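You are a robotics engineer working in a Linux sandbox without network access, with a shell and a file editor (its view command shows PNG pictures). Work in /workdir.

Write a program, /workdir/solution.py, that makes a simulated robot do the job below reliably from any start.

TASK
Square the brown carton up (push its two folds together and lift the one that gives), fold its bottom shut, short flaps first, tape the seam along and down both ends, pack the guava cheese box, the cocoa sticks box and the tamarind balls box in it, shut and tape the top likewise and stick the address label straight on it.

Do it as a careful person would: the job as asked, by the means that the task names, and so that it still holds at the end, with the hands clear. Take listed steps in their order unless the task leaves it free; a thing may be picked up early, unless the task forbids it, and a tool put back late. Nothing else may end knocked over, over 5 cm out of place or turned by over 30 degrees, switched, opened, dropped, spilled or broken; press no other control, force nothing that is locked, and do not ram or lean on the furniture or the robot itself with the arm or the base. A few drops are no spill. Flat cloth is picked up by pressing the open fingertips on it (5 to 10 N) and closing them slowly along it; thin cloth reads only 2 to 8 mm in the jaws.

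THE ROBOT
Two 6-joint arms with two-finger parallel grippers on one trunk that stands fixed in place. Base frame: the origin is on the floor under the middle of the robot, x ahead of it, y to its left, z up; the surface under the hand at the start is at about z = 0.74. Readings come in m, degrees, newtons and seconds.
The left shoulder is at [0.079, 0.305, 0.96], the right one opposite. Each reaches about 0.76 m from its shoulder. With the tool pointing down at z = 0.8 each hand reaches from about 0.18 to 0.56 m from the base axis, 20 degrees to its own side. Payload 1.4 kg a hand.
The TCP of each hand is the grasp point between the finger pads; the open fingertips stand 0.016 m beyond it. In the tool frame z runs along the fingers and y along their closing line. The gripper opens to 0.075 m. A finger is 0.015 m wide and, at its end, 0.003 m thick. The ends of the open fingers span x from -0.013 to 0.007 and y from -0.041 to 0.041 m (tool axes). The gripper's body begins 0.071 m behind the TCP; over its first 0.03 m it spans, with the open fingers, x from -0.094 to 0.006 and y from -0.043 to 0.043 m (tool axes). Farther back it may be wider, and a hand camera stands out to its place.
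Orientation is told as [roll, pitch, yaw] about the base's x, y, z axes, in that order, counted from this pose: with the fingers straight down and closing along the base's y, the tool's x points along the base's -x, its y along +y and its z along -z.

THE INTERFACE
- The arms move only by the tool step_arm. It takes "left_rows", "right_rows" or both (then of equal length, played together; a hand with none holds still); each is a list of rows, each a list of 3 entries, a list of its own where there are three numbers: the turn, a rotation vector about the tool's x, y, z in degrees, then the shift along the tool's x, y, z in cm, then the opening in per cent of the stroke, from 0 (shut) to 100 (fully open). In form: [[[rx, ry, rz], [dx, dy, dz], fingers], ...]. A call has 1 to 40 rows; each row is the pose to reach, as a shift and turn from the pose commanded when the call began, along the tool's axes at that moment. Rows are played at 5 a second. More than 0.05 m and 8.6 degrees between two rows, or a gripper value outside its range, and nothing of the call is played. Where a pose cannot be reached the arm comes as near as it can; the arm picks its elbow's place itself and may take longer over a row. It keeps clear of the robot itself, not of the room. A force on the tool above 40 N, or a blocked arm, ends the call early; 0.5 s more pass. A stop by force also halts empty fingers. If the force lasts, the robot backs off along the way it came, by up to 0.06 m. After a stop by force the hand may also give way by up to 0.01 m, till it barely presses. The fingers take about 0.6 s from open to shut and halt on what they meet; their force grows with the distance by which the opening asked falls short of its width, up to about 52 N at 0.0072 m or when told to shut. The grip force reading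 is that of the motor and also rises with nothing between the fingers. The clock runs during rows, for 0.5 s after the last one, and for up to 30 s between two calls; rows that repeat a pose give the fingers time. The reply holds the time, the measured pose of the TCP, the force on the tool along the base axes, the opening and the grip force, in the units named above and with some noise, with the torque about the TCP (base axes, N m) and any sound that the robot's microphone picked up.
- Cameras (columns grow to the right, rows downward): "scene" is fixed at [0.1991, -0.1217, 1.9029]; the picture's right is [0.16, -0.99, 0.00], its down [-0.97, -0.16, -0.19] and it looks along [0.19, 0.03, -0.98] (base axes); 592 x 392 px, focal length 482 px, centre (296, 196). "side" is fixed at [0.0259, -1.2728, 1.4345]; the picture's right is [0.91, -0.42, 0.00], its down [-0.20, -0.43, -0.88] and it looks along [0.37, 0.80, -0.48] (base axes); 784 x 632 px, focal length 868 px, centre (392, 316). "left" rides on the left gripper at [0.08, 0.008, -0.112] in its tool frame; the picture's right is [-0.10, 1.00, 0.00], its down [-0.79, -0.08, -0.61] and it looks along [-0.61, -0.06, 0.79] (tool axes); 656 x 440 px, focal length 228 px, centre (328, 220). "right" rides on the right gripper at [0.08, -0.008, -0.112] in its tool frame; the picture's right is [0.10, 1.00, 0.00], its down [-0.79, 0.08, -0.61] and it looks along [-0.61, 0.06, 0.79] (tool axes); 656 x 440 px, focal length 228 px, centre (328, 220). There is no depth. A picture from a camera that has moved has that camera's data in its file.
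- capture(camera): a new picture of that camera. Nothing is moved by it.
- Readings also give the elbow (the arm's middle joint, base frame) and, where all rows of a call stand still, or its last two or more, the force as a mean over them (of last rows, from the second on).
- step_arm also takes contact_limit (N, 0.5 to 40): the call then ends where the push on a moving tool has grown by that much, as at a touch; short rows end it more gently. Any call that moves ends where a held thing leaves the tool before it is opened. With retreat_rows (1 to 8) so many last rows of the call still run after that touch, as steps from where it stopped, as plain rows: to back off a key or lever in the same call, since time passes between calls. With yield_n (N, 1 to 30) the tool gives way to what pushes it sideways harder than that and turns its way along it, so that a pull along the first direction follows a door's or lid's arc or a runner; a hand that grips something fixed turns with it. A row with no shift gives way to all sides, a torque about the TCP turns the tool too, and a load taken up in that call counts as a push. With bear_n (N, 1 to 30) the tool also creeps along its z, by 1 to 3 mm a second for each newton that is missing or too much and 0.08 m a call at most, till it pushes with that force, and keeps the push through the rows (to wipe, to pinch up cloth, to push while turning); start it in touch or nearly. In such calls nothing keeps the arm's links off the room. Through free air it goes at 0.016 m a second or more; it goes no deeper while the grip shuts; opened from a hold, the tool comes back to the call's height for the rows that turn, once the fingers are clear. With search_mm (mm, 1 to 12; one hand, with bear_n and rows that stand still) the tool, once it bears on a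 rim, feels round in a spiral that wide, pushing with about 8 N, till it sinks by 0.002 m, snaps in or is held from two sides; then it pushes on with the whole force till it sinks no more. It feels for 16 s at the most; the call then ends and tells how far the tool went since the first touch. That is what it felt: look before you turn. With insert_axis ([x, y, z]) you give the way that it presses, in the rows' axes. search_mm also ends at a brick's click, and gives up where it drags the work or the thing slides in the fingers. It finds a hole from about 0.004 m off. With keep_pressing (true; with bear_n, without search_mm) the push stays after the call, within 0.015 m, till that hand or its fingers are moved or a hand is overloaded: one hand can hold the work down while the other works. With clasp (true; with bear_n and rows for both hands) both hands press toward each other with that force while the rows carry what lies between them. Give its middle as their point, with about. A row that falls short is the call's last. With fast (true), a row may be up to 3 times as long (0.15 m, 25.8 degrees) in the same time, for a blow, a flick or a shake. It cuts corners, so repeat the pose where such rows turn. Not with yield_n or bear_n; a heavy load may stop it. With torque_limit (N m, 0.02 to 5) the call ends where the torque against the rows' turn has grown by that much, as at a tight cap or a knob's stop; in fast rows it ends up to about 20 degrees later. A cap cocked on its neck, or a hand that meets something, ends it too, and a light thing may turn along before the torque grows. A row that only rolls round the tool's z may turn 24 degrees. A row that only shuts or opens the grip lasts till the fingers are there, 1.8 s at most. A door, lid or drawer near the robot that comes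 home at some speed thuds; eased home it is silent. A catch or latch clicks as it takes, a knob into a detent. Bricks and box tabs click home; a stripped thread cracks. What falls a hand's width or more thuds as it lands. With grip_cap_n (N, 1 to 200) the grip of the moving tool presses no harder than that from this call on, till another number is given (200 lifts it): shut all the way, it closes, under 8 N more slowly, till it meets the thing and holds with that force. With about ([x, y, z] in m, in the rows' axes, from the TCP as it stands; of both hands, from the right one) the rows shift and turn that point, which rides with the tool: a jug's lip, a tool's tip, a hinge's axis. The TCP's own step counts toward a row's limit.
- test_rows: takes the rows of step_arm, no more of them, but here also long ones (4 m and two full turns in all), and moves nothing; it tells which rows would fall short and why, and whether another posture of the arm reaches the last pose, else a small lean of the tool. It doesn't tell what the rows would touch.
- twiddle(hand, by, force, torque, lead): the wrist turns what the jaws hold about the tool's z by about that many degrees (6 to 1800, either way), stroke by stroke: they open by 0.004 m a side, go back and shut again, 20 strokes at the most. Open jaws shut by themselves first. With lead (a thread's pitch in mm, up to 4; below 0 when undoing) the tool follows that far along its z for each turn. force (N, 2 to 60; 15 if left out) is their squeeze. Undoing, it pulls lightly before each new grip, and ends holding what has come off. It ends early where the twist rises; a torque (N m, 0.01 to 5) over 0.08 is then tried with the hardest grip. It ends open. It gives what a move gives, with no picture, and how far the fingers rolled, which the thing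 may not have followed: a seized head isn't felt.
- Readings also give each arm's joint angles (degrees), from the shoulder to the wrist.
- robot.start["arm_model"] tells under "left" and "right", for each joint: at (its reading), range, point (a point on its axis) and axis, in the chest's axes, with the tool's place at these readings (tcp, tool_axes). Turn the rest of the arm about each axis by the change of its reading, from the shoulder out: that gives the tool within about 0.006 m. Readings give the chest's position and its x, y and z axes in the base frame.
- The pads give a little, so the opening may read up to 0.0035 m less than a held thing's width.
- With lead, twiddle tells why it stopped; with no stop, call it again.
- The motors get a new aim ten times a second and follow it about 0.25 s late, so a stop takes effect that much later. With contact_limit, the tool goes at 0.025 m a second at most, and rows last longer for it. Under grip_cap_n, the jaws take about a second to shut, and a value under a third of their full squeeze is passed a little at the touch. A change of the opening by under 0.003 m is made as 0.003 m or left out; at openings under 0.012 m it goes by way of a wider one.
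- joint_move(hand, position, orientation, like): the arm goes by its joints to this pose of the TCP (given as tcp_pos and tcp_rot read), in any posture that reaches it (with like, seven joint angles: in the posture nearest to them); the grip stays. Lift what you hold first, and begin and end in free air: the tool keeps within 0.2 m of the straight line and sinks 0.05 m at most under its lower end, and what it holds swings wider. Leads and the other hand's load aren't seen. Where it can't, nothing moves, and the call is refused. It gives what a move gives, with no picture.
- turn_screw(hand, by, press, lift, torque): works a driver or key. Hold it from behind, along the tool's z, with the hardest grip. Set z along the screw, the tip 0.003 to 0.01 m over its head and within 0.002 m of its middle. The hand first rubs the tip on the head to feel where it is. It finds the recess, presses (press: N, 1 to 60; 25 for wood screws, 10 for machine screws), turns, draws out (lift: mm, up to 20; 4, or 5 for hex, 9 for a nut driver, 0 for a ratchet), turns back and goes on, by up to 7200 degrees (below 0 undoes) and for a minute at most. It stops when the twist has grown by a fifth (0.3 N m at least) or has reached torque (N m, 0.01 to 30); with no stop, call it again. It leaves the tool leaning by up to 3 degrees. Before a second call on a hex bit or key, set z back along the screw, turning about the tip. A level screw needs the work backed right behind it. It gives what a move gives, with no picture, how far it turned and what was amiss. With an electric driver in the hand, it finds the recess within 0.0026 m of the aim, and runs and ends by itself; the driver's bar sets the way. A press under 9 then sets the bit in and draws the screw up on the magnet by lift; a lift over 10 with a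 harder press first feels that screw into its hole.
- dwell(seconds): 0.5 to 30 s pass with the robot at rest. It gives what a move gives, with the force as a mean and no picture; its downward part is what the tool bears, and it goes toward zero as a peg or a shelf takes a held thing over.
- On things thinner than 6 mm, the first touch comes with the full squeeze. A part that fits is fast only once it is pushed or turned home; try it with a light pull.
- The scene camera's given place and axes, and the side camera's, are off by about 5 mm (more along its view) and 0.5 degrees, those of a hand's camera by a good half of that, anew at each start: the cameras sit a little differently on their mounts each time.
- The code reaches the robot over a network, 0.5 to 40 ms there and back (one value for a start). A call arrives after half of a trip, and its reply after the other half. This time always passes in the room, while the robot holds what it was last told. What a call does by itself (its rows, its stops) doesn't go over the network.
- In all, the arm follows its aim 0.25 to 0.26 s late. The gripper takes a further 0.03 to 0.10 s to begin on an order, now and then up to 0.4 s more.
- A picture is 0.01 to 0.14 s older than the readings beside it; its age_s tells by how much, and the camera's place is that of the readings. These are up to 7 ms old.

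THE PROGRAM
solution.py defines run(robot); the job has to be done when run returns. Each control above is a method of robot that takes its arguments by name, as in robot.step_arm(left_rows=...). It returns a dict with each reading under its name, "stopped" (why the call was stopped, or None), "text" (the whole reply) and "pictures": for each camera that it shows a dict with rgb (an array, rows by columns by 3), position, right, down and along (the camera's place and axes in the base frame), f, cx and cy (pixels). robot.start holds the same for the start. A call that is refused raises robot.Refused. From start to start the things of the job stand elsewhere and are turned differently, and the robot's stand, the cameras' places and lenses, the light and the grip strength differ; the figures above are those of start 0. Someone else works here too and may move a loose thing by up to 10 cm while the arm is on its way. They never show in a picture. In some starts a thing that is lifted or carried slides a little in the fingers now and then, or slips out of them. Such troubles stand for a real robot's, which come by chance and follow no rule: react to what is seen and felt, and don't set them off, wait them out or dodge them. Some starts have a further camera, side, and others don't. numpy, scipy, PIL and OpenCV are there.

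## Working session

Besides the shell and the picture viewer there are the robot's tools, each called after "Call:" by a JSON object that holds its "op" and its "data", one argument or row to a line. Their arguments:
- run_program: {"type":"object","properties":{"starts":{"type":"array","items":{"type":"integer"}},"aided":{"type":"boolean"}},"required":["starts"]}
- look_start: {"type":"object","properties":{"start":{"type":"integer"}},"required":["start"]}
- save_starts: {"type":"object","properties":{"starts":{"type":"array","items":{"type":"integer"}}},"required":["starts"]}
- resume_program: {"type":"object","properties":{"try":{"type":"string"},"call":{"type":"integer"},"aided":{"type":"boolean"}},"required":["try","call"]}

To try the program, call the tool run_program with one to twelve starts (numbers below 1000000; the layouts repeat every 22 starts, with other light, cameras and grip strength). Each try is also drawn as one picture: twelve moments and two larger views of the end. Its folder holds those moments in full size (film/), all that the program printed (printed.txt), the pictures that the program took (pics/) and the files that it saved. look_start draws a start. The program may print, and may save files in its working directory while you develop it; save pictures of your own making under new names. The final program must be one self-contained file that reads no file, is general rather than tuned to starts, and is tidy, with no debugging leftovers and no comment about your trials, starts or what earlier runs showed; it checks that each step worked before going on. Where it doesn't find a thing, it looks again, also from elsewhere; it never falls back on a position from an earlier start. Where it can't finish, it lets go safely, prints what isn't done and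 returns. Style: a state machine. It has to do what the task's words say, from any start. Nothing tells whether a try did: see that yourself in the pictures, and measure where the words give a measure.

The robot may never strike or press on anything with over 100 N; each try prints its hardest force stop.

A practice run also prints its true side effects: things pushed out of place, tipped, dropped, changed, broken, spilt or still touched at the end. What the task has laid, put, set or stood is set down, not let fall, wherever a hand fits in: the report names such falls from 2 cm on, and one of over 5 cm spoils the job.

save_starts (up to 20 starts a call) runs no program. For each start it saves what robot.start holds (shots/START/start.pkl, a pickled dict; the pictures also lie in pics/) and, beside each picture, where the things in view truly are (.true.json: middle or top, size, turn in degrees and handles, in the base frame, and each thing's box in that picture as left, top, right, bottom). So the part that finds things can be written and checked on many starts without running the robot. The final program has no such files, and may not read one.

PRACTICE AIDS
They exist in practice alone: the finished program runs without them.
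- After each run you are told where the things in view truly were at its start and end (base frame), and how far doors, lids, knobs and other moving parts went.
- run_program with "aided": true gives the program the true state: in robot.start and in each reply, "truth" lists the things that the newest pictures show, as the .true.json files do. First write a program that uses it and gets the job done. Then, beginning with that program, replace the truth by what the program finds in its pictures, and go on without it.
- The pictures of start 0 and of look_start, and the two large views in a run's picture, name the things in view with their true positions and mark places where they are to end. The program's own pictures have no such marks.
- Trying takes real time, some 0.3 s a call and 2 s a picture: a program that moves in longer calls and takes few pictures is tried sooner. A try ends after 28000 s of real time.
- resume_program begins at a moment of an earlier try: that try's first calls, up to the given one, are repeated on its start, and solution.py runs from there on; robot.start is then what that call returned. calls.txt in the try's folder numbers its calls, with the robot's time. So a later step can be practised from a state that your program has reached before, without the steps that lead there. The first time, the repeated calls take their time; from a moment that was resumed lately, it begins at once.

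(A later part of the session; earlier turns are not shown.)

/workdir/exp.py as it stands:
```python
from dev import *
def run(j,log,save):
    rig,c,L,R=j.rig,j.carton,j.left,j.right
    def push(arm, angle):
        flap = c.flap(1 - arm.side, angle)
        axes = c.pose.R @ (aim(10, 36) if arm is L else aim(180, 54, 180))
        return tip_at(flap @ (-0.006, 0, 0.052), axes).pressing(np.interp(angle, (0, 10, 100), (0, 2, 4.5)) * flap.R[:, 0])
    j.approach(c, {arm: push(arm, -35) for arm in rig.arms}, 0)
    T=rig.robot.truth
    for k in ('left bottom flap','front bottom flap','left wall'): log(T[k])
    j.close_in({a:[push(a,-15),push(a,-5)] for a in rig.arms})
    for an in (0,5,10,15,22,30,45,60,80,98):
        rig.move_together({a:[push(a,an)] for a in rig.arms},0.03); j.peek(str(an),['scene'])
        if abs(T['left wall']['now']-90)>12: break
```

```bash
cd /workdir && ./G; ./M 085_0:p; cat parts/f_rig.py parts/g_skills.py
```

```text
== runs/085_start0
[210] t=320 fold the bottom shut
 [217] brown 0.91 [0.418 -0.139] -93.5 | mid [0.42 -0.142 0.862] yaw -94.0 wall 88.2 botLFRB 0 0 -0 1 top 0 1 0 0
 [228] brown 0.85 [0.417 -0.139] -94.0 | mid [0.419 -0.143 0.862] yaw -94.0 wall 88.2 botLFRB 92 0 91 1 top 0 1 nan 0
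 [234] peek crease:1711/8 mid [0.42 -0.143 0.862] yaw -94.0 wall 88.3 botLFRB 92 0 91 37 top 0 1 nan 0 l err [-1 -1 1] F [3 -0 9] r err [3 -0 -3] F [-1 3 4]
 [236] peek crease:1713/2 mid [0.42 -0.143 0.862] yaw -94.0 wall 88.3 botLFRB 83 0 87 37 top 0 1 nan 1 l err [-1 -1 1] F [2 0 8] r err [1 -0 -1] F [-4 1 -2]
 [240] peek crease:1715/1 mid [0.42 -0.143 0.862] yaw -94.0 wall 88.2 botLFRB 85 0 88 48 top 0 0 nan 1 l err [-1 -1 1] F [2 -2 7] r err [0 0 -3] F [1 -1 -1]
 [242] peek crease:1717/2 mid [0.404 -0.142 0.862] yaw -92.0 wall 88.5 botLFRB 88 -1 87 38 top 0 3 nan -2 l err [3 1 -1] F [4 -2 6] r err [0 0 -3] F [1 -1 -1]
 [244] peek crease:1718/4 mid [0.397 -0.142 0.862] yaw -93.0 wall 90.1 botLFRB 89 -1 83 27 top 0 6 nan -4 l err [17 0 4] F [0 1 13] r err [0 0 -2] F [1 -0 -0]
 [246] peek crease:1719/3 mid [0.385 -0.142 0.862] yaw -91.0 wall 90.1 botLFRB 82 -1 81 20 top 0 2 nan -1 l err [2 1 -3] F [-1 -2 -1] r err [0 0 -2] F [1 -1 -0]
 [249] brown 0.78 [0.383 -0.139] -90.9 | mid [0.385 -0.142 0.862] yaw -91.0 wall 90.1 botLFRB 82 -1 81 20 top 0 2 nan -1
 [255] peek crease:1711/8 mid [0.417 -0.146 0.86 ] yaw -89.0 wall 89.9 botLFRB 81 21 81 18 top -0 -0 nan 19 l err [16 -5 6] F [-2 5 16] r err [-0 0 -2] F [2 -1 2]
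 [257] peek crease:1715/1 mid [0.416 -0.149 0.86 ] yaw -90.0 wall 89.9 botLFRB 82 24 82 18 top -3 -0 nan 19 l err [12 -6 10] F [-2 3 21] r err [-0 0 -2] F [3 -2 1]
 [259] peek crease:1717/2 mid [0.423 -0.149 0.861] yaw -93.0 wall 89.9 botLFRB 80 18 80 18 top -1 -3 nan 14 l err [-5 -2 2] F [2 -0 9] r err [-0 0 -2] F [1 -1 2]
 [261] peek crease:1718/4 mid [0.434 -0.148 0.861] yaw -96.0 wall 91.0 botLFRB 114 8 77 18 top -1 -4 nan 11 l err [-8 1 -6] F [1 -2 10] r err [-0 0 -2] F [1 -0 2]
 [263] peek crease:1719/3 mid [0.432 -0.148 0.861] yaw -97.0 wall 91.0 botLFRB 84 8 77 18 top -1 -1 nan 7 l err [1 -0 -2] F [-1 -1 -3] r err [-0 0 -2] F [1 -1 1]
 [269] brown 0.68 [0.43 -0.142] -96.7 | mid [0.432 -0.148 0.861] yaw -97.0 wall 91.0 botLFRB 84 8 77 18 top -1 -1 0 nan
 shape 0.71 [0.43 -0.145] -96 91 88 44 87 42 -1 -1 0 2
[269] t=402 end
# ------------------------------------------------------------------------------ motion

class Rig:
    """Moves the arms in true coordinates, finds ways round things and takes pictures."""

    def __init__(self, robot, world):
        self.robot, self.world = robot, world
        self.left, self.right = self.arms = Arm('left'), Arm('right')
        self.scene, self.table_tints = Mount(), {}
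        self.heard = []
        for arm in self.arms:
            arm.read(robot.start)
            arm.goal = arm.sent = arm.reading

    def other(self, arm):
        return self.right if arm is self.left else self.left

    def call(self, tool, **arguments):
        try:
            reply = getattr(self.robot, tool)(**arguments)
        except self.robot.Refused as refusal:
            raise Trouble(f'{tool} was refused: {refusal}') from None
        for arm in self.arms:
            arm.read(reply)
        for line in reply['text'].splitlines():
            if line.startswith('heard:'):
                self.heard += line.replace(',', ' ').split()[1:]
        return reply

    def look(self, owner):
        camera = 'scene' if owner is self.scene else owner.name
        picture = self.call('capture', camera=camera)['pictures'][camera]
        return View(picture, owner, self.arms, self.table_tints)

    def play(self, paths, **options):
        """Run paths of one true pose and one opening a row; a stop on the way is trouble."""
        for start in range(0, len(next(iter(paths.values()))), 40):
            rows, last = {}, {}
            for arm, path in paths.items():
                poses, openings = zip(*path[start:start + 40])
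                orders = [arm.order(pose) for pose in poses]
                last[arm], arm.jaws = (poses[-1], orders[-1]), openings[-1]
                rows[f'{arm.name}_rows'] = [
                    [arm.sent.turn_to(order).tolist(), (100 * (arm.sent.inverse() @ order.p)).tolist(),
                     100 * float(jaws) / FULL_OPENING] for order, jaws in zip(orders, openings)]
            reply = self.call('step_arm', **rows, **options)
            stop = reply['stopped'] or ('out of reach' if 'out of reach' in reply['text'] else None)
            for arm in paths:
                arm.goal, arm.sent = (arm.pose, arm.reading) if stop else last[arm]
                arm.in_step &= not stop
            if stop:
                raise Trouble(f'a move was stopped: {stop}')

    def move_together(self, ways, speed=0.1, jaws=None, **options):
        """Move along straight lines through poses, as many for each arm; the jaws may change on the way."""
        ways = {arm: [arm.goal] + list(way) for arm, way in ways.items()}
        rows = np.max([[max(5 * norm(b.p - a.p) / speed, norm(a.turn_to(b)) / 6.5, 1e-3)
                        + norm((b.wrench - a.wrench)[:3]) / 2 for a, b in zip(way, way[1:])]
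                       for way in ways.values()], 0)
        clock = np.r_[0, np.cumsum(rows)]
        ticks = np.linspace(0, clock[-1], math.ceil(clock[-1]) + 1)
        places = np.interp(ticks, clock, np.arange(len(clock)))
        legs = np.minimum(places.astype(int), len(rows) - 1)
        self.play({arm: list(zip([way[k].toward(way[k + 1], place - k) for k, place in zip(legs, places)],
                                 np.linspace(arm.jaws, arm.jaws if jaws is None else jaws, len(ticks))))
                   for arm, way in ways.items()}, **options)

    def move(self, arm, *way, speed=0.1, **options):
        self.move_together({arm: way}, speed, **options)

    def grip(self, arm, jaws, force=200):
        arm.jaws = jaws
        self.move(arm, arm.goal, grip_cap_n=force)

    def settle(self, *arms):
        """Take up what the soft joints fall short of their aim in free air."""
        for arm in arms:
            arm.trim = np.clip(arm.trim + arm.joints(arm.goal) - arm.joints(arm.pose), -2.5, 2.5)
        self.move_together({arm: [arm.goal] for arm in arms})

    def shove(self, arm, goal, load):
        """Slide what the fingertips bear on to a goal, pushing harder for as long as they fall short."""
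        force = load * (0.4 * unit(goal.p - arm.goal.p) - UP)
        self.move(arm, arm.goal.pressing(force), goal.pressing(force), speed=0.06)
        for _ in range(3):
            short = (goal @ TIP - arm.pose @ TIP) * (1, 1, 0)
            if norm(short) > 0.005:
                force = force + np.clip(220 * short, -4, 4)
                self.move(arm, goal.pressing(force))

    def travel(self, arm, goal, jaws=None):
        """Go to a pose by any free way, and set the jaws on the way."""
        jaws = arm.jaws if jaws is None or arm.load else jaws
        if jaws == arm.jaws and np.allclose(arm.joints(goal), arm.joints(arm.goal), atol=0.01):
            return
        way = [arm.tool(q) for q in self.route(arm, arm.joints(goal), jaws)]
        arm.trim = np.zeros(6)
        if jaws != arm.jaws and len(way) > 1:
            self.move(arm, *way[:len(way) // 2], speed=0.2)
            way = way[len(way) // 2:]
        arm.jaws = jaws
        self.move(arm, *way, speed=0.2)
        if not arm.in_step:
            self.get_in_step(arm)

    def get_in_step(self, arm):
        """Rows count from the last command, which a stop leaves unknown: give an absolute one."""
        order = arm.order(arm.goal)
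        turn = Rotation.from_matrix(order.R @ TOOL_DOWN).as_euler('xyz', degrees=True)
        try:
            reply = self.call('joint_move', hand=arm.name, position=order.p.tolist(),
                              orientation=turn.tolist(), like=list(arm.angles))
        except Trouble:
            return
        arm.in_step = not reply['stopped']
        arm.sent = order if arm.in_step else arm.reading

    def room(self, arm, q, obstacles, jaws=None, tip_weight=1):
        """The arm's least distance from the obstacles and from itself."""
        balls = arm.balls(q, jaws)
        outriggers = balls[-len(STALK) - len(arm.cargo):][2:]
        gaps = obstacles.gaps(balls[3:]) * np.where(balls[3:, 3] < 0.0075, tip_weight, 1)
        return min(gaps.min(), ball_gap(outriggers, balls[:13]) + 0.015)

    def ease(self, arm, poses, obstacles, jaws=None):
        """The least margin that the poses leave, in degrees of a joint or in millimetres."""
        margin = math.inf
        for pose in poses:
            margin = min(margin, arm.slack(pose) - 2)
            if margin > 0:
                margin = min(margin, 1000 * self.room(arm, arm.joints(pose), obstacles, jaws, 3))
            if margin <= 0:
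                break
        return margin

    def route(self, arm, goal, jaws):
        """Joint angles in small steps to a goal, by the shortest way over a random roadmap."""
        start, other = arm.joints(arm.goal), self.other(arm)
        obstacles, beside = self.world.obstacles(), other.balls(other.joints(other.goal))
        levers = np.array([1, 1, 0.8, 0.5, 0.45, 0.35])

        def room(q, opening):
            return min(self.room(arm, q, obstacles, opening), ball_gap(arm.balls(q, opening), beside))

        ends = [(start, arm.jaws, room(start, arm.jaws)), (goal, jaws, room(goal, jaws))]

        def free(q):
            distances = [norm((q - end) * levers) for end, _, _ in ends]
            wanted = min(gap - 0.002 + 0.001 * far for (_, _, gap), far in zip(ends, distances))
            return room(q, ends[np.argmin(distances)][1]) >= min(wanted, 0.025)

        def steps(a, b):
            return np.linspace(a, b, int(norm((b - a) * levers) / 1.5) + 2)[1:]

        def clear(a, b):
            return all(map(free, random.permutation(steps(a, b))))

        random = np.random.default_rng(len(self.heard))
        if clear(start, goal):
            return steps(start, goal)
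        shares = np.clip(random.uniform(-0.5, 1.5, (600, 1)), 0, 1)
        spread = random.uniform(3, 28, (600, 1)) / np.sqrt(levers)
        samples = np.clip(start + shares * (goal - start) + random.normal(0, spread), arm.LOW + 7, arm.HIGH - 7)
        nodes = np.array([start, goal, *itertools.islice(filter(free, samples), 200)])
        lengths = norm((nodes[:, None] - nodes) * levers)
        reached, heap = set(), [(0, 0, [0])]
        while heap:
            _, length, path = heapq.heappop(heap)
            here = path[-1]
            if here in reached or (here and not clear(nodes[path[-2]], nodes[here])):
                continue
            if here == 1:
                return np.vstack([steps(nodes[a], nodes[b]) for a, b in zip(path, path[1:])])
            reached.add(here)
            for k in set(range(len(nodes))) - reached:
                farther = length + lengths[here, k]
                heapq.heappush(heap, (farther + lengths[k, 1], farther, path + [k]))
        raise Trouble(f'the {arm.name} arm finds no free way')


def least(*margins):
    """The least of some margins, given as functions; none is worked out once one has failed."""
    smallest = math.inf
    for margin in margins:
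        if smallest > 0:
            smallest = min(smallest, margin())
    return smallest


def best_of(options, ease, enough=8):
    """The first option with enough ease, or else the easiest that is possible at all; and its ease."""
    best, most = None, 0
    for option in options:
        margin = ease(option)
        if margin > most:
            best, most = option, margin
        if margin >= enough:
            break
    return best, most


def choose(options, ease, what, enough=8):
    best, margin = best_of(options, ease, enough)
    if not margin:
        raise Trouble(f'there is no way to {what}')
    return best
# ------------------------------------------------------------------------------ skills

HOVER = 0.07
BOX_GRIP = 16
GUN_JAWS = 0.05


class Skills:
    """Looking at things, picking them up and putting them down."""

    def __init__(self, robot):
        self.world = World()
        self.rig = Rig(robot, self.world)
        self.left, self.right = self.rig.arms
        self.carton, self.gun, self.label = self.world.carton, self.world.gun, self.world.label

    def park(self, *arms):
        for arm in arms:
            self.rig.travel(arm, arm.tool(np.array([35.0 * arm.side, 0, 80, 40, 0, 0])), FULL_OPENING)

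    def face(self, arm, target, dips=(60, 45, 75), distances=(0.3, 0.36, 0.25)):
        """Bring a hand to where its camera has a point in plain view."""
        obstacles, other = self.world.obstacles(), self.rig.other(arm)
        beside = other.balls(other.joints(other.goal))
        options = (viewpoint(target, aim(arm.bearing(target) + arm.side * swing, dip), distance)
                   for distance in distances for dip in dips for swing in (-25, 0, -45, 20))
        pose = choose(options, lambda pose: min(self.rig.ease(arm, [pose], obstacles, FULL_OPENING),
                                                1000 * ball_gap(arm.balls(arm.joints(pose)), beside)),
                      'get a look', 15)
        self.rig.travel(arm, pose, FULL_OPENING)

    def find(self, thing, *arms):
        """Find a thing with the scene camera and these hands' cameras, or else from elsewhere."""
        rig = self.rig
        views = [rig.look(owner) for owner in (rig.scene, *arms)]
        if self.world.locate(thing, views):
            return views
        for arm in rig.arms:
            if not arm.load:
                self.park(arm)
        views = [rig.look(rig.scene)]
        for arm in rig.arms:
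            if not arm.load:
                self.face(arm, thing.pose.p, distances=(0.36, 0.45, 0.6))
                views.append(rig.look(arm))
                self.park(arm)
        if not self.world.locate(thing, views):
            raise Trouble(f'the {thing.name} is not to be seen')
        return views

    def approach(self, thing, poses, jaws):
        """Bring hands to poses that were planned for a thing, and see that it is still there."""
        planned = thing.pose
        jaws = jaws if isinstance(jaws, dict) else dict.fromkeys(poses, jaws)
        for arm, pose in poses.items():
            self.rig.travel(arm, pose, jaws[arm])
        self.find(thing, *poses)
        if norm(thing.pose.p - planned.p) > 0.015 or norm(planned.turn_to(thing.pose)) > 8:
            raise Moved(f'the {thing.name} has moved')
        for arm, pose in poses.items():
            self.rig.travel(arm, pose, jaws[arm])

    def close_in(self, ways, speed=0.05):
        """Go to the first pose of each hand's way, settle there and go on slowly."""
        self.rig.move_together({arm: way[:1] for arm, way in ways.items()})
        self.rig.settle(*ways)
        self.rig.move_together({arm: way[1:] for arm, way in ways.items()}, speed)

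    def touch_down(self, arm, pose):
        """Set the fingertips down on what lies under a pose; gives how much higher that is."""
        self.close_in({arm: [pose.raised(0.014), pose.raised(-0.003).pressing(-3 * UP)]}, 0.03)
        return (arm.pose @ TIP - pose @ TIP)[2]

    def take(self, arm, thing, grip, jaws, force):
        """Grasp a thing from above; grip is the tool's pose in the thing's frame."""
        self.approach(thing, {arm: (thing.pose @ grip).raised(HOVER)}, jaws)
        pose = thing.pose @ grip
        self.close_in({arm: [pose.raised(0.04), pose]})
        self.rig.grip(arm, 0, force)
        if arm.opening < 0.01:
            raise Trouble(f'the {arm.name} hand missed the {thing.name}')
        arm.load, arm.grip, thing.on_table = thing, grip, False

    def release(self, arm, jaws):
        """Let go of the thing held, which stands on something, and rise from it."""
        thing = arm.load
        thing.put(arm.goal @ arm.grip.inverse())
        arm.load, thing.on_table = None, True
        self.rig.grip(arm, jaws)
        self.rig.move(arm, arm.goal.raised(HOVER))

    def put_down(self, arm, place, jaws):
        pose = place @ arm.grip
        self.rig.travel(arm, pose.raised(0.03))
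        self.close_in({arm: [pose.raised(0.015), pose.raised(-0.001)]}, 0.03)
        self.release(arm, jaws)

    def carry_box(self, box, places, suits=lambda place: math.inf):
        """Move a box to the first of the places that one of the hands can bring it to."""
        rig, obstacles, jaws = self.rig, self.world.obstacles(but=[box]), box.size[1] + 0.022

        def ease(arm, pose):
            return rig.ease(arm, [pose, pose.raised(HOVER)], obstacles, jaws)

        holds = [(arm, box.grip(turn, lean, cant), box.grip(turn, lean, 0, cant))
                 for cant in (0, 10, -10, 20, -20) for lean in (0, 15, -15, 30, 45)
                 for turn in (0, 180) for arm in rig.arms]
        holds = [(*hold, ease(hold[0], box.pose @ hold[1])) for hold in holds]
        holds = sorted((hold for hold in holds if hold[3] > 0), key=lambda hold: -min(hold[3], 8))[:6]
        place, (arm, grip, seated, _) = choose(
            itertools.product(places, holds),
            lambda way: min(way[1][3], ease(way[1][0], way[0] @ way[1][2])),
            f'move the {box.name}', min([8] + [hold[3] for hold in holds[:1]]))
        self.park(rig.other(arm))
        self.take(arm, box, grip, jaws, BOX_GRIP)
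        rig.move(arm, arm.goal.raised(0.03))
        arm.grip = seated
        self.put_down(arm, place, jaws)
        self.find(box, arm)

    def free_places(self, thing, zones, spots, yaws, margin=0.035):
        """Poses of a thing on the table that are clear of some zones and of the other things."""
        others = [other.bulk() for other in self.world.things + [self.label] if other.on_table and other is not thing]
        others, zones = Solids(np.concatenate([[self.world.leaflet]] + others)), Solids(zones)
        for spot, yaw in itertools.product(spots, yaws):
            place = Pose(spot, rz(yaw))
            balls = placed(place, thing.balls)
            if zones.gap(balls) > 0 and others.gap(balls) > margin and self.world.depth_on_top(spot) > 0.06:
                yield place

    def slide_gun(self, places):
        """Slide the tape gun by its handle to the first of the places that the hand can follow."""
        rig, gun, arm = self.rig, self.gun, self.right
        obstacles = self.world.obstacles(but=[gun])

        def ease(option):
            place, grip = option
            return rig.ease(arm, [(pose @ grip).raised(height) for pose in (place, gun.pose)
                                  for height in (0, HOVER)], obstacles, GUN_JAWS)

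        place, grip = choose(itertools.product(places, gun.SLIDING_GRIPS), ease, 'move the tape gun')
        self.take(arm, gun, grip, GUN_JAWS, 200)
        rig.move(arm, *[gun.pose.toward(place, share) @ grip for share in np.linspace(0.2, 1, 5)], speed=0.06)
        rig.settle(arm)
        self.release(arm, GUN_JAWS)
        self.find(gun, arm)

    def plan_haul(self, carton, beds, places):
        """A way to carry the carton to one of these places and on to one of these beds; and its ease."""
        obstacles, hauls = self.world.obstacles(but=[self.carton]), []
        for bed in beds:
            after, laying = carton.tumbled(bed), carton.bed is None and bed is not None
            holds = ([(end, -end * slant) for end in (1, -1) for slant in range(120, 146, 5)] if laying else
                     itertools.product((0, -0.3, 0.3, -0.6, 0.6), sorted(range(-66, 67, 11), key=abs)))
            for (offset, slant), k, side in itertools.product(holds, (carton.FRONT, carton.BACK), (1, -1)):
                pinch, start = Pinch(after, k, offset, slant, side), carton.middle.turned(rx(180 * laying))
                hauls += [Haul(self.rig, obstacles, arm, pinch, start, tilt) for arm in self.rig.arms
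                          for tilt in ((13, 17, 21) if carton.bed == carton.FRONT else (0,))]
        hauls = sorted((haul for haul in hauls if haul.ease > 0), key=lambda haul: haul.tilt / 2 - min(haul.ease, 12))

        def ease(plan):
            place, lift, haul = plan
            return min(haul.ease, haul.ease_to(place @ haul.pinch.carton.stance(), lift))

        return best_of(itertools.product(places, (0.025, 0.06), hauls[:80]), ease, 5)


class Pinch:
    """A hold on one of the carton's upper flaps, by its edge or by its end, in the carton's frame."""

    JAWS, DEPTH = 0.045, 0.019

    def __init__(self, carton, k, offset, slant, side):
        flap, width = carton.middle.inverse() @ carton.flap(k, carton.upper[k]), carton.wall(k)[1]
        axes, touched = rx(180 + slant) @ rz(90 * side), [3 * k + 1]
        if abs(slant) < 90:
            tip, self.out = (0, offset * width, carton.FLAP - self.DEPTH), UP / axes[2, 2]
        else:
            tip, self.out = (0, offset * (width - self.DEPTH), 0.043), offset * axes[1]
            touched.append(3 * ((k - offset) % 4) + 1)
        self.pose = flap @ tip_at(tip, axes)
        self.carton, self.blocks = carton, carton.stance().inverse() @ carton.shape()
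        self.untouched = np.delete(self.blocks, touched, 0)

    def room(self, pose):
        """The gap between the carton and the open hand at a pose."""
        finger = FINGER + (0, self.JAWS / 2, 0, 0)
        return min(Solids(self.untouched).gap(placed(pose, np.vstack([finger, finger * (1, -1, 1, 1)]))),
                   Solids(self.blocks).gap(placed(pose, np.vstack([PALM, STALK]))))


class Haul:
    """A plan to take the carton by a pinch. The jaws may come tilted: it follows them as it rises."""

    def __init__(self, rig, obstacles, arm, pinch, start, tilt):
        self.rig, self.obstacles, self.arm, self.pinch = rig, obstacles, arm, pinch
        self.start, self.tilt = start, tilt
        self.ease = least(lambda: rig.ease(arm, self.way_in()[::-2], obstacles, Pinch.JAWS),
                          lambda: 3000 * pinch.room(pinch.pose))

    def taken(self):
        tool = (self.start @ self.pinch.pose).backed(0.008)
        return Pose(tool.p, rotation(self.tilt * np.cross(UP, tool.R[:, 2]))) @ Pose(-tool.p) @ self.start

    def way_in(self):
        return [self.taken() @ self.pinch.pose @ Pose(self.pinch.out * distance) for distance in (0.038, 0.03, 0)]

    def way_out(self, end):
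        return [end @ self.pinch.pose @ Pose(self.pinch.out * distance) for distance in (0, 0.038)]

    def flight(self, end, lift):
        """The carton's frames in the air, with its lowest corner at a height above the table."""
        frames = [self.taken().toward(end, share) for share in np.linspace(0, 1, 9)]
        return [frame.raised(TABLE + lift - (frame @ self.pinch.blocks)[..., 2].min()) for frame in frames]

    def ease_to(self, end, lift):
        margin = self.rig.ease(self.arm, self.way_out(end), self.obstacles, Pinch.JAWS)
        last = self.arm.joints(self.way_in()[-1])
        for frame in self.flight(end, lift) if margin > 0 else []:
            pose = frame @ self.pinch.pose
            q, carton = self.arm.joints(pose), self.pinch.carton
            margin = least(lambda: min(margin, 45 - np.abs(q - last).max()),
                           lambda: self.rig.ease(self.arm, [pose], self.obstacles, 0),
                           lambda: 1000 * Solids(frame @ self.pinch.blocks).gap(self.arm.balls(q)[:16]),
                           lambda: 1000 * self.obstacles.gap(placed(frame @ carton.stance().inverse(), carton.balls)))
            last = q
        return margin


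def viewpoint(target, axes, distance):
    """The tool pose with these axes whose camera sees a point above the fingertips."""
    return Pose(target - axes @ (CAMERA + distance * unit((-0.27, 0, 1))), axes)


def by_distance(spots, point):
    return spots[np.argsort(norm(spots - point))]
```

```bash
cd /workdir && cat parts/c_things.py parts/a_geometry.py
```

```text
# ------------------------------------------------------------------------------ the things

class Thing:
    """A thing on the table, made of cuboids. x begins with its place and yaw."""

    period = 180

    def __init__(self, name, colours, parts=None):
        self.name, self.colours, self.parts = name, colours, parts
        self.x = np.zeros(3)
        self.sigma = np.array([0.03, 0.03, 15.0])
        self.on_table = False

    @property
    def pose(self):
        return Pose((self.x[0], self.x[1], TABLE), rz(self.x[2]))

    def put(self, pose):
        self.x[:3] = *pose.p[:2], pose.yaw

    def shape(self):
        return self.parts

    def blocks(self):
        return self.pose @ self.shape()

    def bulk(self):
        """The cuboids that the arms keep clear of."""
        return self.blocks()


class Box(Thing):
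    def __init__(self, name, colours, size, weight=0.0):
        length, width, height = self.size = size
        self.weight = weight
        self.balls = np.vstack([beads(((height - length) / 2, y, height / 2), ((length - height) / 2, y, height / 2),
                                      height / 2, 4) for y in ((height - width) / 2, (width - height) / 2)])
        corners = block((-length / 2, -width / 2, 0), (length / 2, width / 2, height))
        super().__init__(name, colours, corners[None])

    def grip(self, turn, lean=0, cant=0, raised_for=0, offset=0.0):
        """A tool pose across the box, leaning along it and canted to one side."""
        height = 0.021 + 0.0006 * max(abs(cant), abs(raised_for))
        return Pose(R=rz(turn)) @ Pose((-offset, 0, height), rx(cant) @ aim(0, 90 - lean))


class Gun(Thing):
    """The tape gun on its side: the handle toward -x, the roller toward +x."""

    period = 360
    MIDDLE = 0.029
    HUB = np.array([0.038, 0.0075, 0])
    ROLLER = np.array([0.1415, -0.0505, MIDDLE])
    RADIUS = 0.012
    HANDLE_WIDTH = 0.019
    GRIP = Pose((-0.04, -0.017, 0.024), aim(180, 90))
    SLIDING_GRIPS = [Pose((x, -0.017, 0.028), aim(0, dip)) for x, dip in ((-0.08, 90), (-0.07, 75), (-0.11, 90), (-0.1, 65))]
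    weight = 3.5
    BALLS = np.vstack([beads((-0.14, -0.017, MIDDLE), (-0.03, -0.017, MIDDLE), 0.019, 5),
                       beads((0.1, -0.03, MIDDLE), (0.135, -0.046, MIDDLE), 0.022, 2)])

    def __init__(self):
        handle = block((-0.153, -0.027, 0.013), (-0.02, -0.008, 0.045))
        slat = block((-0.054, -0.0107, 0.004), (0.054, 0.0107, 0.054))
        roll = [Pose(self.HUB, rz(22.5 * k)) @ slat for k in range(8)]
        self.balls = np.vstack([self.BALLS] + [(*(self.HUB + rz(60 * k) @ (0.03, 0, self.MIDDLE)), 0.025)
                                               for k in range(6)])
        super().__init__('tape gun', {'red': 1, 'orange': 1, 'pink': 0.8, 'card': 0.8},
                         np.array([handle] + roll))

    def bulk(self):
        head = block((0.08, -0.063, 0), (0.154, 0, 0.056))
        return self.pose @ np.array([head, self.parts[0], *self.parts[1::2]])


class Label(Thing):
    """The white part of the label on its feeder; its free end lies toward -x."""

    LENGTH, HEIGHT = 0.09, 0.075

    def __init__(self):
        sheet = block((-0.045, -0.03, self.HEIGHT - 0.0002), (0.033, 0.03, self.HEIGHT + 0.0002))
        super().__init__('address label', {'white': 1}, sheet[None])
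        self.sigma = np.array([0.003, 0.003, 0.3])


class Carton(Thing):
    """The carton, standing with its seam along x or lying on one of its walls, the bed.

    x holds the place and the yaw, the angle between the front and the left wall, and the angles
    by which the four upper and the four lower flaps are folded in. Of a lying carton, the upper
    flaps are those toward -y.
    """

    LENGTH, WIDTH, HEIGHT, FLAP, CARD = 0.21, 0.14, 0.101, 0.0713, 0.0036
    LEFT, FRONT, RIGHT, BACK = range(4)

    def __init__(self):
        super().__init__('brown carton', {'card': 1, 'orange': 0.8})
        self.x = np.r_[0, 0, 0, 2.0, np.zeros(8)]
        self.sigma = np.r_[self.sigma, np.zeros(9)]
        self.bed = self.FRONT

    @property
    def corner(self):
        return self.x[3]

    @property
    def upper(self):
        return self.x[4:8]

    @property
    def lower(self):
        return self.x[8:]

    def stance(self):
        """The frame in the middle of the four walls, seen from the carton's place on the table."""
        if self.bed is not None:
            frame = self.wall(self.bed)[0]
            return Pose((0, 0, self.CARD / 2 - frame.p @ frame.R[:, 0]), rx(90) @ rz(90) @ frame.R.T)
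        legs = self.FLAP * np.cos(np.radians(self.lower[1::2])).max()
        return Pose((0, 0, self.HEIGHT / 2 + max(legs, self.CARD)))

    @property
    def middle(self):
        return self.pose @ self.stance()

    @property
    def balls(self):
        return lattice(self.shape().min((0, 1)), self.shape().max((0, 1)), 0.04)

    @property
    def rim(self):
        return self.middle @ Pose(self.HEIGHT / 2 * UP)

    @property
    def base(self):
        """The middle of the wall that a lying carton rests on."""
        return self.pose @ Pose((-self.WIDTH / 2 * cos_sin(self.corner)[0], 0, 0))

    def shear(self, corner):
        """Note that the lying carton's walls have been swung to this angle."""
        self.put(self.base @ Pose((self.WIDTH / 2 * cos_sin(corner)[0], 0, 0)))
        self.x[3] = corner

    @classmethod
    def squared(cls):
        carton = cls()
        carton.shear(90)
        return carton

    def at(self, place):
        """The carton as it is, but on another place."""
        moved = copy.deepcopy(self)
        moved.put(place)
        return moved

    def tumbled(self, bed):
        """The carton stood up, or else laid on a wall with its lower flaps named the upper ones."""
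        after = copy.deepcopy(self)
        after.bed = bed
        if self.bed is None and bed is not None:
            after.x[3:] = 180 - self.corner, *self.lower[[0, 3, 2, 1]], *self.upper[[0, 3, 2, 1]]
        return after

    def name_sides(self, yaw):
        """Name the walls of the standing carton so that its yaw comes nearest to this one."""
        if abs(nearest(self.x[2], yaw, 360) - yaw) > 90:
            self.x[4:] = *np.roll(self.upper, 2), *np.roll(self.lower, 2)
        self.x[2] = nearest(self.x[2], yaw)

    def wall(self, k):
        """A wall's frame (x inward, z along the tube) in the middle's, and its half sizes."""
        c, s = cos_sin(self.corner)
        sign = 1 if k in (self.RIGHT, self.BACK) else -1
        if k % 2:
            frame = Pose(sign * self.WIDTH / 2 * np.array([c, s, 0]), rz(90 * k))
            halves = self.LENGTH / 2, self.HEIGHT / 2
        else:
            frame = Pose((sign * self.LENGTH / 2, 0, 0), rz(90 * k + self.corner - 90))
            halves = self.WIDTH / 2, self.HEIGHT / 2 - self.CARD
        return frame @ Pose((-self.CARD / 2, 0, 0)), *halves

    def flap(self, k, angle):
        """The frame of an upper flap at an angle: on its hinge, x inward, z toward its edge."""
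        frame, _, height = self.wall(k)
        return self.middle @ frame @ Pose(height * UP, ry(angle))

    def shape(self):
        stance, half, parts = self.stance(), self.CARD / 2, []
        for k in range(4):
            frame, width, height = self.wall(k)
            frame = stance @ frame
            flap = block((-half, 0.002 - width, 0), (half, width - 0.002, self.FLAP))
            parts += [frame @ block((-half, -width - half, -height), (half, width + half, height)),
                      frame @ Pose(height * UP, ry(self.upper[k])) @ flap,
                      frame @ Pose(-height * UP, ry(180 - self.lower[k])) @ flap]
        return np.array(parts)
"""Make up a brown carton, pack three boxes in it, tape it shut and label it.

The job is a state machine (class Job). Things are found by fitting their outlines to the
pictures; the same fit calibrates the arms and the cameras. Lengths are in metres, angles in
degrees and forces in newtons.
"""
import collections
import copy
import heapq
import itertools
import math

import cv2
import numpy as np
from scipy.spatial.transform import Rotation

TABLE = 0.74
UP = np.array([0.0, 0.0, 1.0])
TIP = np.array([0.0, 0.0, 0.016])
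TOOL_DOWN = np.diag([-1.0, 1.0, -1.0])


class Trouble(Exception):
    """A step did not work; it may be tried again."""


class Moved(Trouble):
    """A thing is not where a step was planned for; the step has to be planned anew."""


# ------------------------------------------------------------------------------ geometry

def cos_sin(angle):
    return math.cos(math.radians(angle)), math.sin(math.radians(angle))


def rx(angle):
    c, s = cos_sin(angle)
    return np.array([[1, 0, 0], [0, c, -s], [0, s, c]])


def ry(angle):
    c, s = cos_sin(angle)
    return np.array([[c, 0, s], [0, 1, 0], [-s, 0, c]])


def rz(angle):
    c, s = cos_sin(angle)
    return np.array([[c, -s, 0], [s, c, 0], [0, 0, 1]])


def norm(vectors):
    return np.linalg.norm(vectors, axis=-1)


def unit(vectors):
    return np.asarray(vectors) / norm(vectors)[..., None]


def heading(vector):
    return math.degrees(math.atan2(vector[1], vector[0]))


def nearest(angle, wanted, period=180):
    """The angle, changed by whole periods to lie nearest to the wanted one."""
    return (angle - wanted + period / 2) % period - period / 2 + wanted


def aim(azimuth, dip, roll=0):
    """Tool axes that point along an azimuth and dip below level; unrolled, the camera is below."""
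    return rz(azimuth) @ ry(90 + dip) @ rz(roll)


class Pose:
    """A place and three axes. As a tool's aim it also carries the wrench to exert there."""

    def __init__(self, p=(0, 0, 0), R=np.eye(3), wrench=np.zeros(6)):
        self.p, self.R, self.wrench = np.asarray(p, float), R, wrench

    def __matmul__(self, other):
        if isinstance(other, Pose):
            return Pose(self.p + self.R @ other.p, self.R @ other.R)
        return np.asarray(other, float) @ self.R.T + self.p

    @property
    def yaw(self):
        return heading(self.R[:, 0])

    def inverse(self):
        return Pose(-self.R.T @ self.p, self.R.T)

    def moved(self, shift):
        return Pose(self.p + shift, self.R)

    def raised(self, height):
        return self.moved(height * UP)

    def backed(self, distance):
        return self.moved(-distance * self.R[:, 2])

    def turned(self, R):
        return Pose(self.p, self.R @ R)

    def pressing(self, force, at=TIP):
        return Pose(self.p, self.R, np.r_[force, np.cross(self.R @ at, force)])

    def turn_to(self, other):
        return Rotation.from_matrix(self.R.T @ other.R).as_rotvec(degrees=True)

    def toward(self, other, share):
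        return Pose(self.p + (other.p - self.p) * share,
                    self.R @ rotation(self.turn_to(other) * share),
                    self.wrench + (other.wrench - self.wrench) * share)


def rotation(vector):
    return cv2.Rodrigues(np.radians(vector))[0]


def tip_at(point, R, tip=TIP):
    """The tool pose with these axes that puts the fingertips on a point."""
    return Pose(point - R @ tip, R)


CUBE = np.array(list(itertools.product((0.0, 1.0), repeat=3)))


def block(low, high):
    """The eight corners of a cuboid."""
    return low + CUBE * np.subtract(high, low)


def beads(first, last, radius, count):
    """A row of balls, each as x, y, z and radius."""
    return np.c_[np.linspace(first, last, count), np.full(count, radius)]


def lattice(low, high, step=0.025):
    """Points that fill a cuboid, as balls of no size."""
    axes = [np.linspace(a, b, math.ceil((b - a) / step) + 1) for a, b in zip(low, high)]
    return np.array(list(itertools.product(*axes, [0])))


def placed(pose, balls):
    return np.c_[pose @ balls[:, :3], balls[:, 3]]


def ball_gap(some, others):
    return (norm(some[:, None, :3] - others[:, :3]) - some[:, None, 3] - others[:, 3]).min()


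class Solids:
    """Cuboids to keep clear of."""

    def __init__(self, blocks):
        blocks = np.asarray(blocks)
        edges = blocks[:, [4, 2, 1]] - blocks[:, :1]
        self.axes, self.half = unit(edges), norm(edges) / 2
        self.origin = np.einsum('bij,bj->bi', self.axes, blocks.mean(1))

    def gaps(self, balls):
        local = (balls[:, :3] @ self.axes.reshape(-1, 3).T).reshape(len(balls), -1, 3)
        beyond = np.abs(local - self.origin) - self.half
        distance = norm(np.maximum(beyond, 0)) + np.minimum(beyond.max(2), 0)
        return distance.min(1) - balls[:, 3]

    def gap(self, balls):
        return self.gaps(balls).min()
```

View /workdir/tmp/a.png

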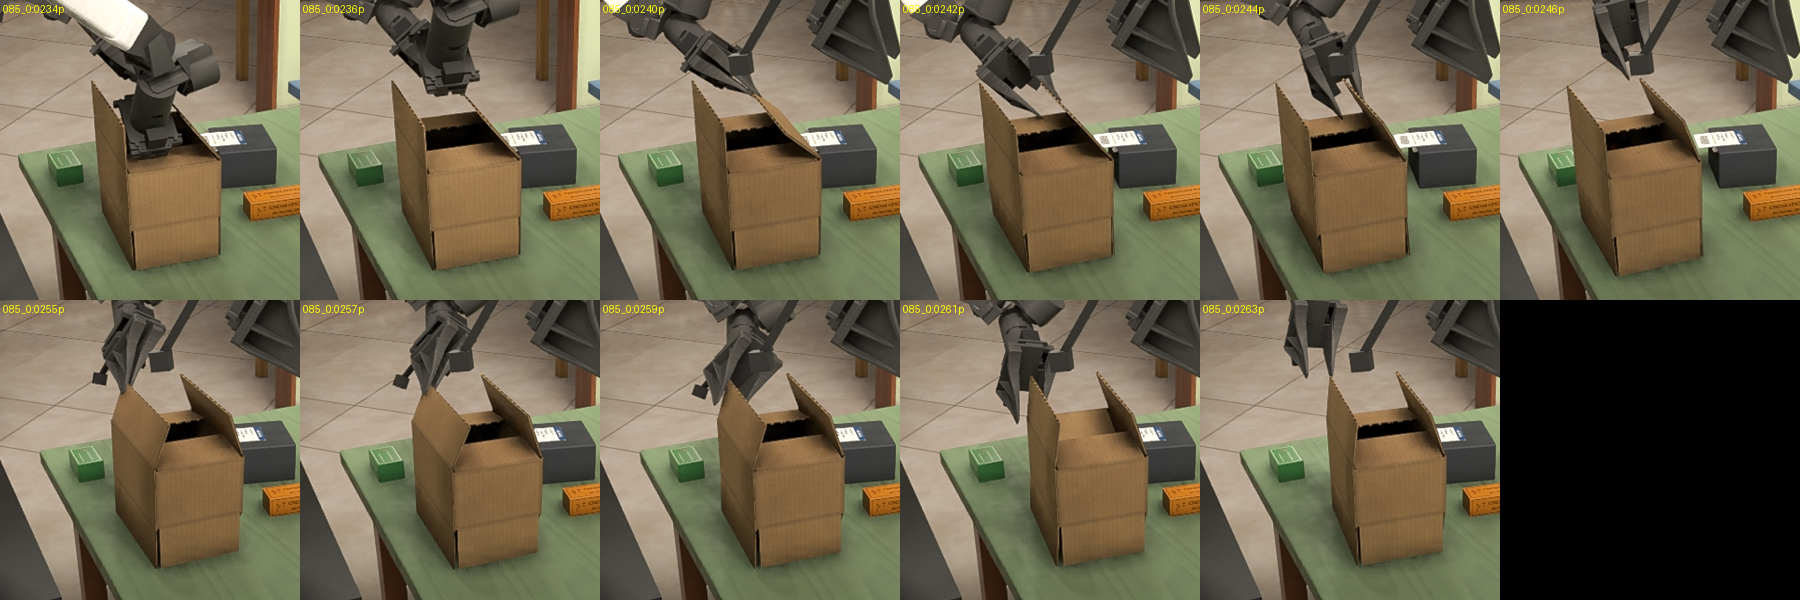

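```bash
cd /workdir && cat parts/b_arm.py && cat tmp/p7.py && cat harness.py && ls runs/085_start0/pics | head -30
```

```text
# ------------------------------------------------------------------------------ the arms

FULL_OPENING = 0.075
FINGER = np.vstack([[(0, .002, .012, .004), (-.002, .003, 0, .007), (-.004, .005, -.016, .009),
                     (-.024, .005, -.018, .008)],
                    beads((-.006, .011, -.036), (-.04, .011, -.038), .012, 3),
                    beads((-.005, .014, -.056), (-.084, .014, -.058), .012, 4)])
PALM = np.vstack([beads((-.008, y, -.08), (-.08, y, -.08), .014, 4) for y in (-.03, 0, .03)]
                 + [beads((-.044, 0, -.11), (-.044, 0, -.175), .033, 3), [(-.08, 0, -.1, .018)]])
CAMERA = np.array([0.08, 0.0, -0.112])
STALK = np.vstack([beads((0, 0, -.126), (.06, 0, -.123), .009, 5), [(.088, 0, -.122, .021)]])


class Arm:
    """One arm: its kinematics, its calibration and its last readings.

    Joints are yaw, shoulder, elbow, wrist pitch, wrist swing and roll. The calibration x holds
    the six joints' offsets, the shift and the tilt of the arm's foot, and the shift and the turn
    of the camera on its mount.
    """

    UPPER, FORE, WRIST, HAND, OFFSET, BEND = 0.264, 0.2522, 0.074, 0.1663, 0.0439, 13.76
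    LOW = np.array([-148.0, -88, 24, -88, -88, -118])
    HIGH = np.array([148.0, 118, 175, 88, 88, 118])
    SERVO_GIVE = np.array([0.2, 0.2, 0.2, 4.2, 4.2, 4.2])
    GEAR_GIVE = np.array([0.04, 0.04, 0.04, 0.4, 0.4, 0.4])
    GEAR_PLAY = np.array([0, 0, 0, 0.12, 0.12, 0.12])
    LINK_WEIGHTS = np.array([13.7, 9.8, 4.4, 3.9, 5.9])

    def __init__(self, name):
        self.name = name
        self.side = 1 if name == 'left' else -1
        self.base = np.array([0.06, 0.3 * self.side, 0.96])
        self.x = np.zeros(17)
        self.sigma = np.array([0.4, 0.4, 0.4, 0.8, 1.2, 3.0] + [0.003] * 3 + [0.3, 0.8]
                              + [0.003, 0.003, 0.006] + [0.3] * 3)
        self.trim = np.zeros(6)
        self.jaws = FULL_OPENING
        self.load = self.grip = None
        self.reading = self.angles = self.opening = self.force = None
        self.goal = self.sent = None
        self.in_step = False

    def read(self, reply):
        if f'{self.name}_tcp_pos' in reply:
            turn = Rotation.from_euler('xyz', reply[f'{self.name}_tcp_rot'], degrees=True)
            self.reading = Pose(reply[f'{self.name}_tcp_pos'], turn.as_matrix() @ TOOL_DOWN)
            self.angles = reply[f'{self.name}_joint angles']
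            self.opening = reply[f'{self.name}_opening']
            self.force = np.array(reply[f'{self.name}_contact_force'])

    @property
    def cargo(self):
        """The bulk of the thing held, as balls in the tool's frame."""
        return placed(self.grip.inverse(), self.load.balls) if self.load else np.zeros((0, 4))

    def bearing(self, point):
        return heading(point - self.base)

    def upright(self, point):
        """The fingertips on a point of the table, and the tool as upright as the reach allows."""
        dip = np.interp(norm((point - self.base)[:2]), (0.16, 0.26, 0.43, 0.56), (112, 92, 92, 67))
        return tip_at(point, aim(self.bearing(point), dip))

    def joints(self, pose):
        wrist = pose @ (-self.OFFSET, 0, -self.HAND) - self.base
        yaw = heading(wrist)
        R = rz(-yaw) @ pose.R
        pitch = nearest(heading((R[2, 2], R[0, 2])), 120, 360)
        swing = math.degrees(math.asin(np.clip(R[1, 2], -1, 1)))
        roll = heading((ry(pitch) @ rx(-swing)).T @ R[:, 0])
        c, s = cos_sin(pitch)
        out, up = math.hypot(*wrist[:2]) - 0.02 - self.WRIST * s, wrist[2] - self.WRIST * c
        stretch = (out ** 2 + up ** 2 - self.UPPER ** 2 - self.FORE ** 2) / (2 * self.UPPER * self.FORE)
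        bend = math.degrees(math.acos(np.clip(stretch, -1, 1)))
        c, s = cos_sin(bend)
        shoulder = heading((up, out)) - heading((self.UPPER + self.FORE * c, self.FORE * s))
        elbow = bend + self.BEND
        return np.array([yaw, shoulder, elbow, pitch - shoulder - elbow, swing, roll])

    def slack(self, pose):
        """By how many degrees the pose stays within the joints' ranges."""
        q = self.joints(pose) - self.x[:6]
        return min((q - self.LOW).min(), (self.HIGH - q).min())

    def chain(self, q):
        """The places of shoulder, elbow and both wrist joints, the wrist's axes and the tool."""
        plane = rz(q[0])
        wrist_axes = plane @ ry(q[1] + q[2] + q[3])
        shoulder = self.base + 0.02 * plane[:, 0]
        elbow = shoulder + self.UPPER * plane @ ry(q[1])[:, 2]
        wrist = elbow + self.FORE * plane @ ry(q[1] + q[2] - self.BEND)[:, 2]
        knuckle = wrist + self.WRIST * wrist_axes[:, 2]
        R = wrist_axes @ rx(-q[4]) @ rz(q[5])
        tool = Pose(knuckle + R @ (self.OFFSET, 0, self.HAND), R)
        return shoulder, elbow, wrist, knuckle, wrist_axes, tool

    def tool(self, q):
        return self.chain(q)[-1]

    def torques(self, q, wrench):
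        """The joint torques that bear the links, and those that bear the cargo and the wrench."""
        shoulder, elbow, wrist, knuckle, wrist_axes, tool = self.chain(q)
        axes = np.array([UP] + [wrist_axes[:, 1]] * 3 + [-wrist_axes[:, 0], tool.R[:, 2]])
        pivots = np.array([self.base, shoulder, elbow, wrist, knuckle, knuckle])
        middles = np.array([(shoulder + elbow) / 2, (elbow + wrist) / 2, (wrist + knuckle) / 2,
                            knuckle + 0.02 * axes[5], knuckle + 0.08 * axes[5]])
        rise = np.cross(axes[:, None], middles - pivots[:, None])[..., 2]
        loads = np.cross(axes, tool.p - pivots) @ wrench[:3] + axes @ wrench[3:]
        if self.load:
            loads += self.load.weight * np.cross(axes, tool @ self.cargo[:, :3].mean(0) - pivots)[:, 2]
        return np.triu(rise, -1) @ self.LINK_WEIGHTS, loads

    def misreading(self, q, wrench):
        """True joint angles less read ones."""
        torque = sum(self.torques(q, wrench))
        return self.x[:6] - self.GEAR_GIVE * torque - self.GEAR_PLAY * np.tanh(torque / 0.05)

    @property
    def footing(self):
        """What takes a pose of the arm as drawn to that of the arm as mounted."""
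        return Pose(self.base + self.x[6:9], rx(self.x[9]) @ ry(self.x[10])) @ Pose(-self.base)

    def order(self, pose):
        """The pose to command so that the tool truly comes to this one and exerts its wrench."""
        q = self.joints(self.footing.inverse() @ pose)
        give = self.SERVO_GIVE * self.torques(q, pose.wrench)[1]
        return self.tool(q - self.misreading(q, pose.wrench) + give + self.trim)

    @property
    def pose(self):
        """Where the tool truly is."""
        q = self.joints(self.reading)
        return self.footing @ self.tool(q + self.misreading(q, self.goal.wrench))

    def balls(self, q, jaws=None):
        """The arm's bulk: upper arm (6 balls), forearm (6), wrist (4), hand, camera and cargo."""
        shoulder, elbow, wrist, knuckle, wrist_axes, tool = self.chain(q)
        finger = FINGER + (0, (self.jaws if jaws is None else jaws) / 2, 0, 0)
        hand = np.vstack([PALM, finger, finger * (1, -1, 1, 1), STALK, self.cargo])
        hump = elbow - 0.06 * rz(q[0]) @ ry(q[1] + q[2])[:, 0]
        motor = -wrist_axes[:, 0]
        return np.vstack([beads(shoulder, elbow, 0.045, 6),
                          beads(hump, (5 * wrist + hump) / 6, 0.053, 6),
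                          beads(wrist, (wrist + knuckle) / 2, 0.04, 2),
                          beads(knuckle + 0.045 * motor, knuckle + 0.072 * motor, 0.035, 2),
                          placed(tool, hand)])
exec(open('tmp/p1.py').read().split('def grips')[0])
L,R=rig.arms
for top in (0,1):
  c=Carton.squared().tumbled(None); c.lower[:]=90*top
  for X,Y,yaw in ((0.425,-0.13,-94),(0.425,-0.13,-86),(0.40,-0.17,-90)):
    c.put(Pose((X,Y,TABLE),rz(yaw))); print('top' if top else 'bottom',X,Y,yaw)
    for k in (1,3):
      side=k-2; A=(-110,-60,0,40,60,70,80) if k==1 else (0,40,70,80,90)
      print('  ',k,A,*[f"{dip}:"+','.join(f"{min(L.slack(P),1e3*rig.room(L,L.joints(P),O,0.03)):.0f}" for a in A for P in [c.flap(k,a)@tip_at((0,-0.08*side,0.048),rx(180+side*(90-dip))@rz(90*side))]) for dip in (5,15,25,35)])
"""Dev wrapper: runs job.STATES with logging, overlays, pickles and resume."""
import os,sys,glob,pickle,traceback,time,json
from dev import *
CFG=json.load(open('/workdir/cfg.json'))
def log(*a):
    with open('log.txt','a') as f: print(*a,file=f)
class Spy:
    def __init__(s,robot): s.r=robot; s.start=robot.start; s.Refused=robot.Refused; s.n=0; s.t=robot.start['time']; s.truth={}; s.fresh=set()
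    def __getattr__(s,name):
        def f(**kw):
            try: r=getattr(s.r,name)(**kw)
            except s.Refused as e: log('   REFUSED',name,e); raise
            s.n+=1; s.t=r.get('time',s.t)
            if name!='capture': s.fresh=set()
            else:
                for t in r.get('truth') or []: k=t['name'].replace('brown carton ',''); s.truth[k]=t; s.fresh.add(k)
            h=[l for l in r['text'].splitlines() if l.startswith('heard')]
            if r.get('stopped') or h or 'out of reach' in r['text']: log(f'   [{s.n}]',r.get('stopped') or '',*h,*[l[:200] for l in r['text'].splitlines() if 'out of reach' in l])
            return r
        return f
def carton_truth(spy):
    t={k:v for k,v in spy.truth.items() if k in spy.fresh}; g=lambda n:t.get(n,{}).get('now',np.nan); c=t.get('brown carton',{})
    P=[(np.array(t[a]['pivot'])+t[b]['pivot'])/2 for a,b in(('front top flap','back bottom flap'),('back top flap','front bottom flap'),('left top flap','right bottom flap'),('right top flap','left bottom flap')) if a in t and b in t]
    f=lambda l:' '.join(f'{v:.0f}' for v in l)
    return f"mid {np.mean(P,0) if P else None} yaw {c.get('yaw')} wall {g('left wall'):.1f} botLFRB {f([g(x+' bottom flap') for x in('left','front','right','back')])} top {f([g(x+' top flap') for x in('left','front','right','back')])}"
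def instrument(spy):
    os.makedirs('im',exist_ok=True); os.makedirs('st',exist_ok=True)
    locate=World.locate
    def loc(w,thing,views,*a,**k):
        before=thing.x.copy()
        if len(views)<=3 and CFG.get('keep',1): pickle.dump((w,thing,views,spy.truth),open(f'im/{spy.n:04d}.pkl','wb'))
        ok=locate(w,thing,views,*a,**k)
        if len(views)>3 and ok: return ok
        tr=''
        if thing is w.carton: tr=carton_truth(spy)
        elif thing in true_xy(spy.truth,w): tr=true_xy(spy.truth,w)[thing]
        ag=outline_match(w.evidence(thing,views))
        if len(views)>1 or not ok: log(f'  [{spy.n}] {thing.name[:5]} {"" if ok else "LOST"} {ag:.2f}',thing.x[:2],f'{thing.x[2]:.1f}','|',tr)
        if 1<len(views)<=3: sheet([overlay(v,[thing],at=thing.blocks().mean((0,1)),half=0.22 if thing in(w.carton,w.gun) else 0.12,px=300) for v in views],f'im/{spy.n:04d}.png')
        return ok
    World.locate=loc; fs=World.fit_shape
    def fit_shape(w,views):
        r=fs(w,views); log(f'      shape {outline_match(w.evidence(w.carton,views)):.2f}',w.carton.x[:2],' '.join(f'{v:.0f}' for v in w.carton.x[2:])); return r
    World.fit_shape=fit_shape
    def peek(j,tag='',cams=('side','scene')):
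        ims=[]
        for c in cams:
            if c in spy.start['pictures'] or c!='side' or getattr(j,'has_side',0):
                p=spy.capture(camera=c)['pictures'][c]; v=View(p,{'left':j.left,'right':j.right}.get(c) or Mount(),j.rig.arms,{})
                ims.append(overlay(v,[],at=j.carton.middle.p+(0,0,0.03),half=0.24,px=300))
        sheet(ims,f'im/{spy.n:04d}p.png')
        log(f'  [{spy.n}] peek {tag}',carton_truth(spy),*[f'{a.name[0]} err {((a.pose@TIP-a.goal@TIP)*1e3).round()} F {a.force.round()}' for a in j.rig.arms])
    Job.peek=peek; job.log=log
    mt=Rig.move_together
    def stepwise(rig,ways,*a,**k):
        t=next(t for t in traceback.extract_stack()[::-1] if t.filename.endswith(('job.py','exp.py')) and t.name!='move'); n=len(next(iter(ways.values())))
        every=CFG.get('step',{}).get(t.name)
        if not every: return mt(rig,ways,*a,**k)
        for i in range(0,n,every):
            mt(rig,{arm:w[i:i+every] for arm,w in ways.items()},*a,**k); spy.job.peek(f'{t.name}:{t.lineno}/{min(i+every,n)}',CFG.get('cams',['side']))
    Rig.move_together=stepwise
def run(robot):
    spy=Spy(robot); instrument(spy); k=0
    if robot.start['time']>0:
        j,k,spy.n,spy.truth=pickle.load(open(CFG['resume'],'rb')); j.rig.robot=spy
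        k=[n for n,*_ in job.STATES].index(CFG.get('state') or k)
    else: j=Job(spy); j.has_side='side' in robot.start['pictures']
    fails=0; rounds=0; spy.job=j
    def save(name):
        j.rig.robot=None; pickle.dump((j,name,spy.n,spy.truth),open(f'st/{spy.n}.pkl','wb')); j.rig.robot=spy
    if CFG.get('exp'):
        import exp
        try: exp.run(j,log,save)
        except Exception: log(traceback.format_exc()[-600:])
        return save('survey the table')
    while k<len(job.STATES):
        name,f,*args=job.STATES[k]; save(name)
        if name==CFG.get('stop'): break
        log(f'[{spy.n}] t={spy.t:.0f} {name}')
        try: f(j,*args); k+=1; rounds=0
        except Moved as e:
            log('   again:',e); rounds+=1
            if rounds>5: break
        except Trouble as e:
            log('   TROUBLE:',e,[f'{t.name}:{t.lineno}' for t in traceback.extract_tb(e.__traceback__)[1:]]); fails+=1; j.peek('trouble')
            if fails>CFG.get('fails',0): break
            j.recover()
        except Exception: log(traceback.format_exc()); break
        if f is Job.survey: log('   ',errs(spy.truth,j.world))
    save(job.STATES[min(k,len(job.STATES)-1)][0]); log(f'[{spy.n}] t={spy.t:.0f} end')
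249_right.json
249_right.png
254_scene.json
254_scene.png
255_left.json
255_left.png
256_right.json
256_right.png
267_scene.json
267_scene.png
268_left.json
268_left.png
274_side.json
274_side.png
276_side.json
276_side.png
280_side.json
280_side.png
283_side.json
283_side.png
285_side.json
285_side.png
287_side.json
287_side.png
289_scene.json
289_scene.png
290_left.json
290_left.png
296_side.json
296_side.png
```

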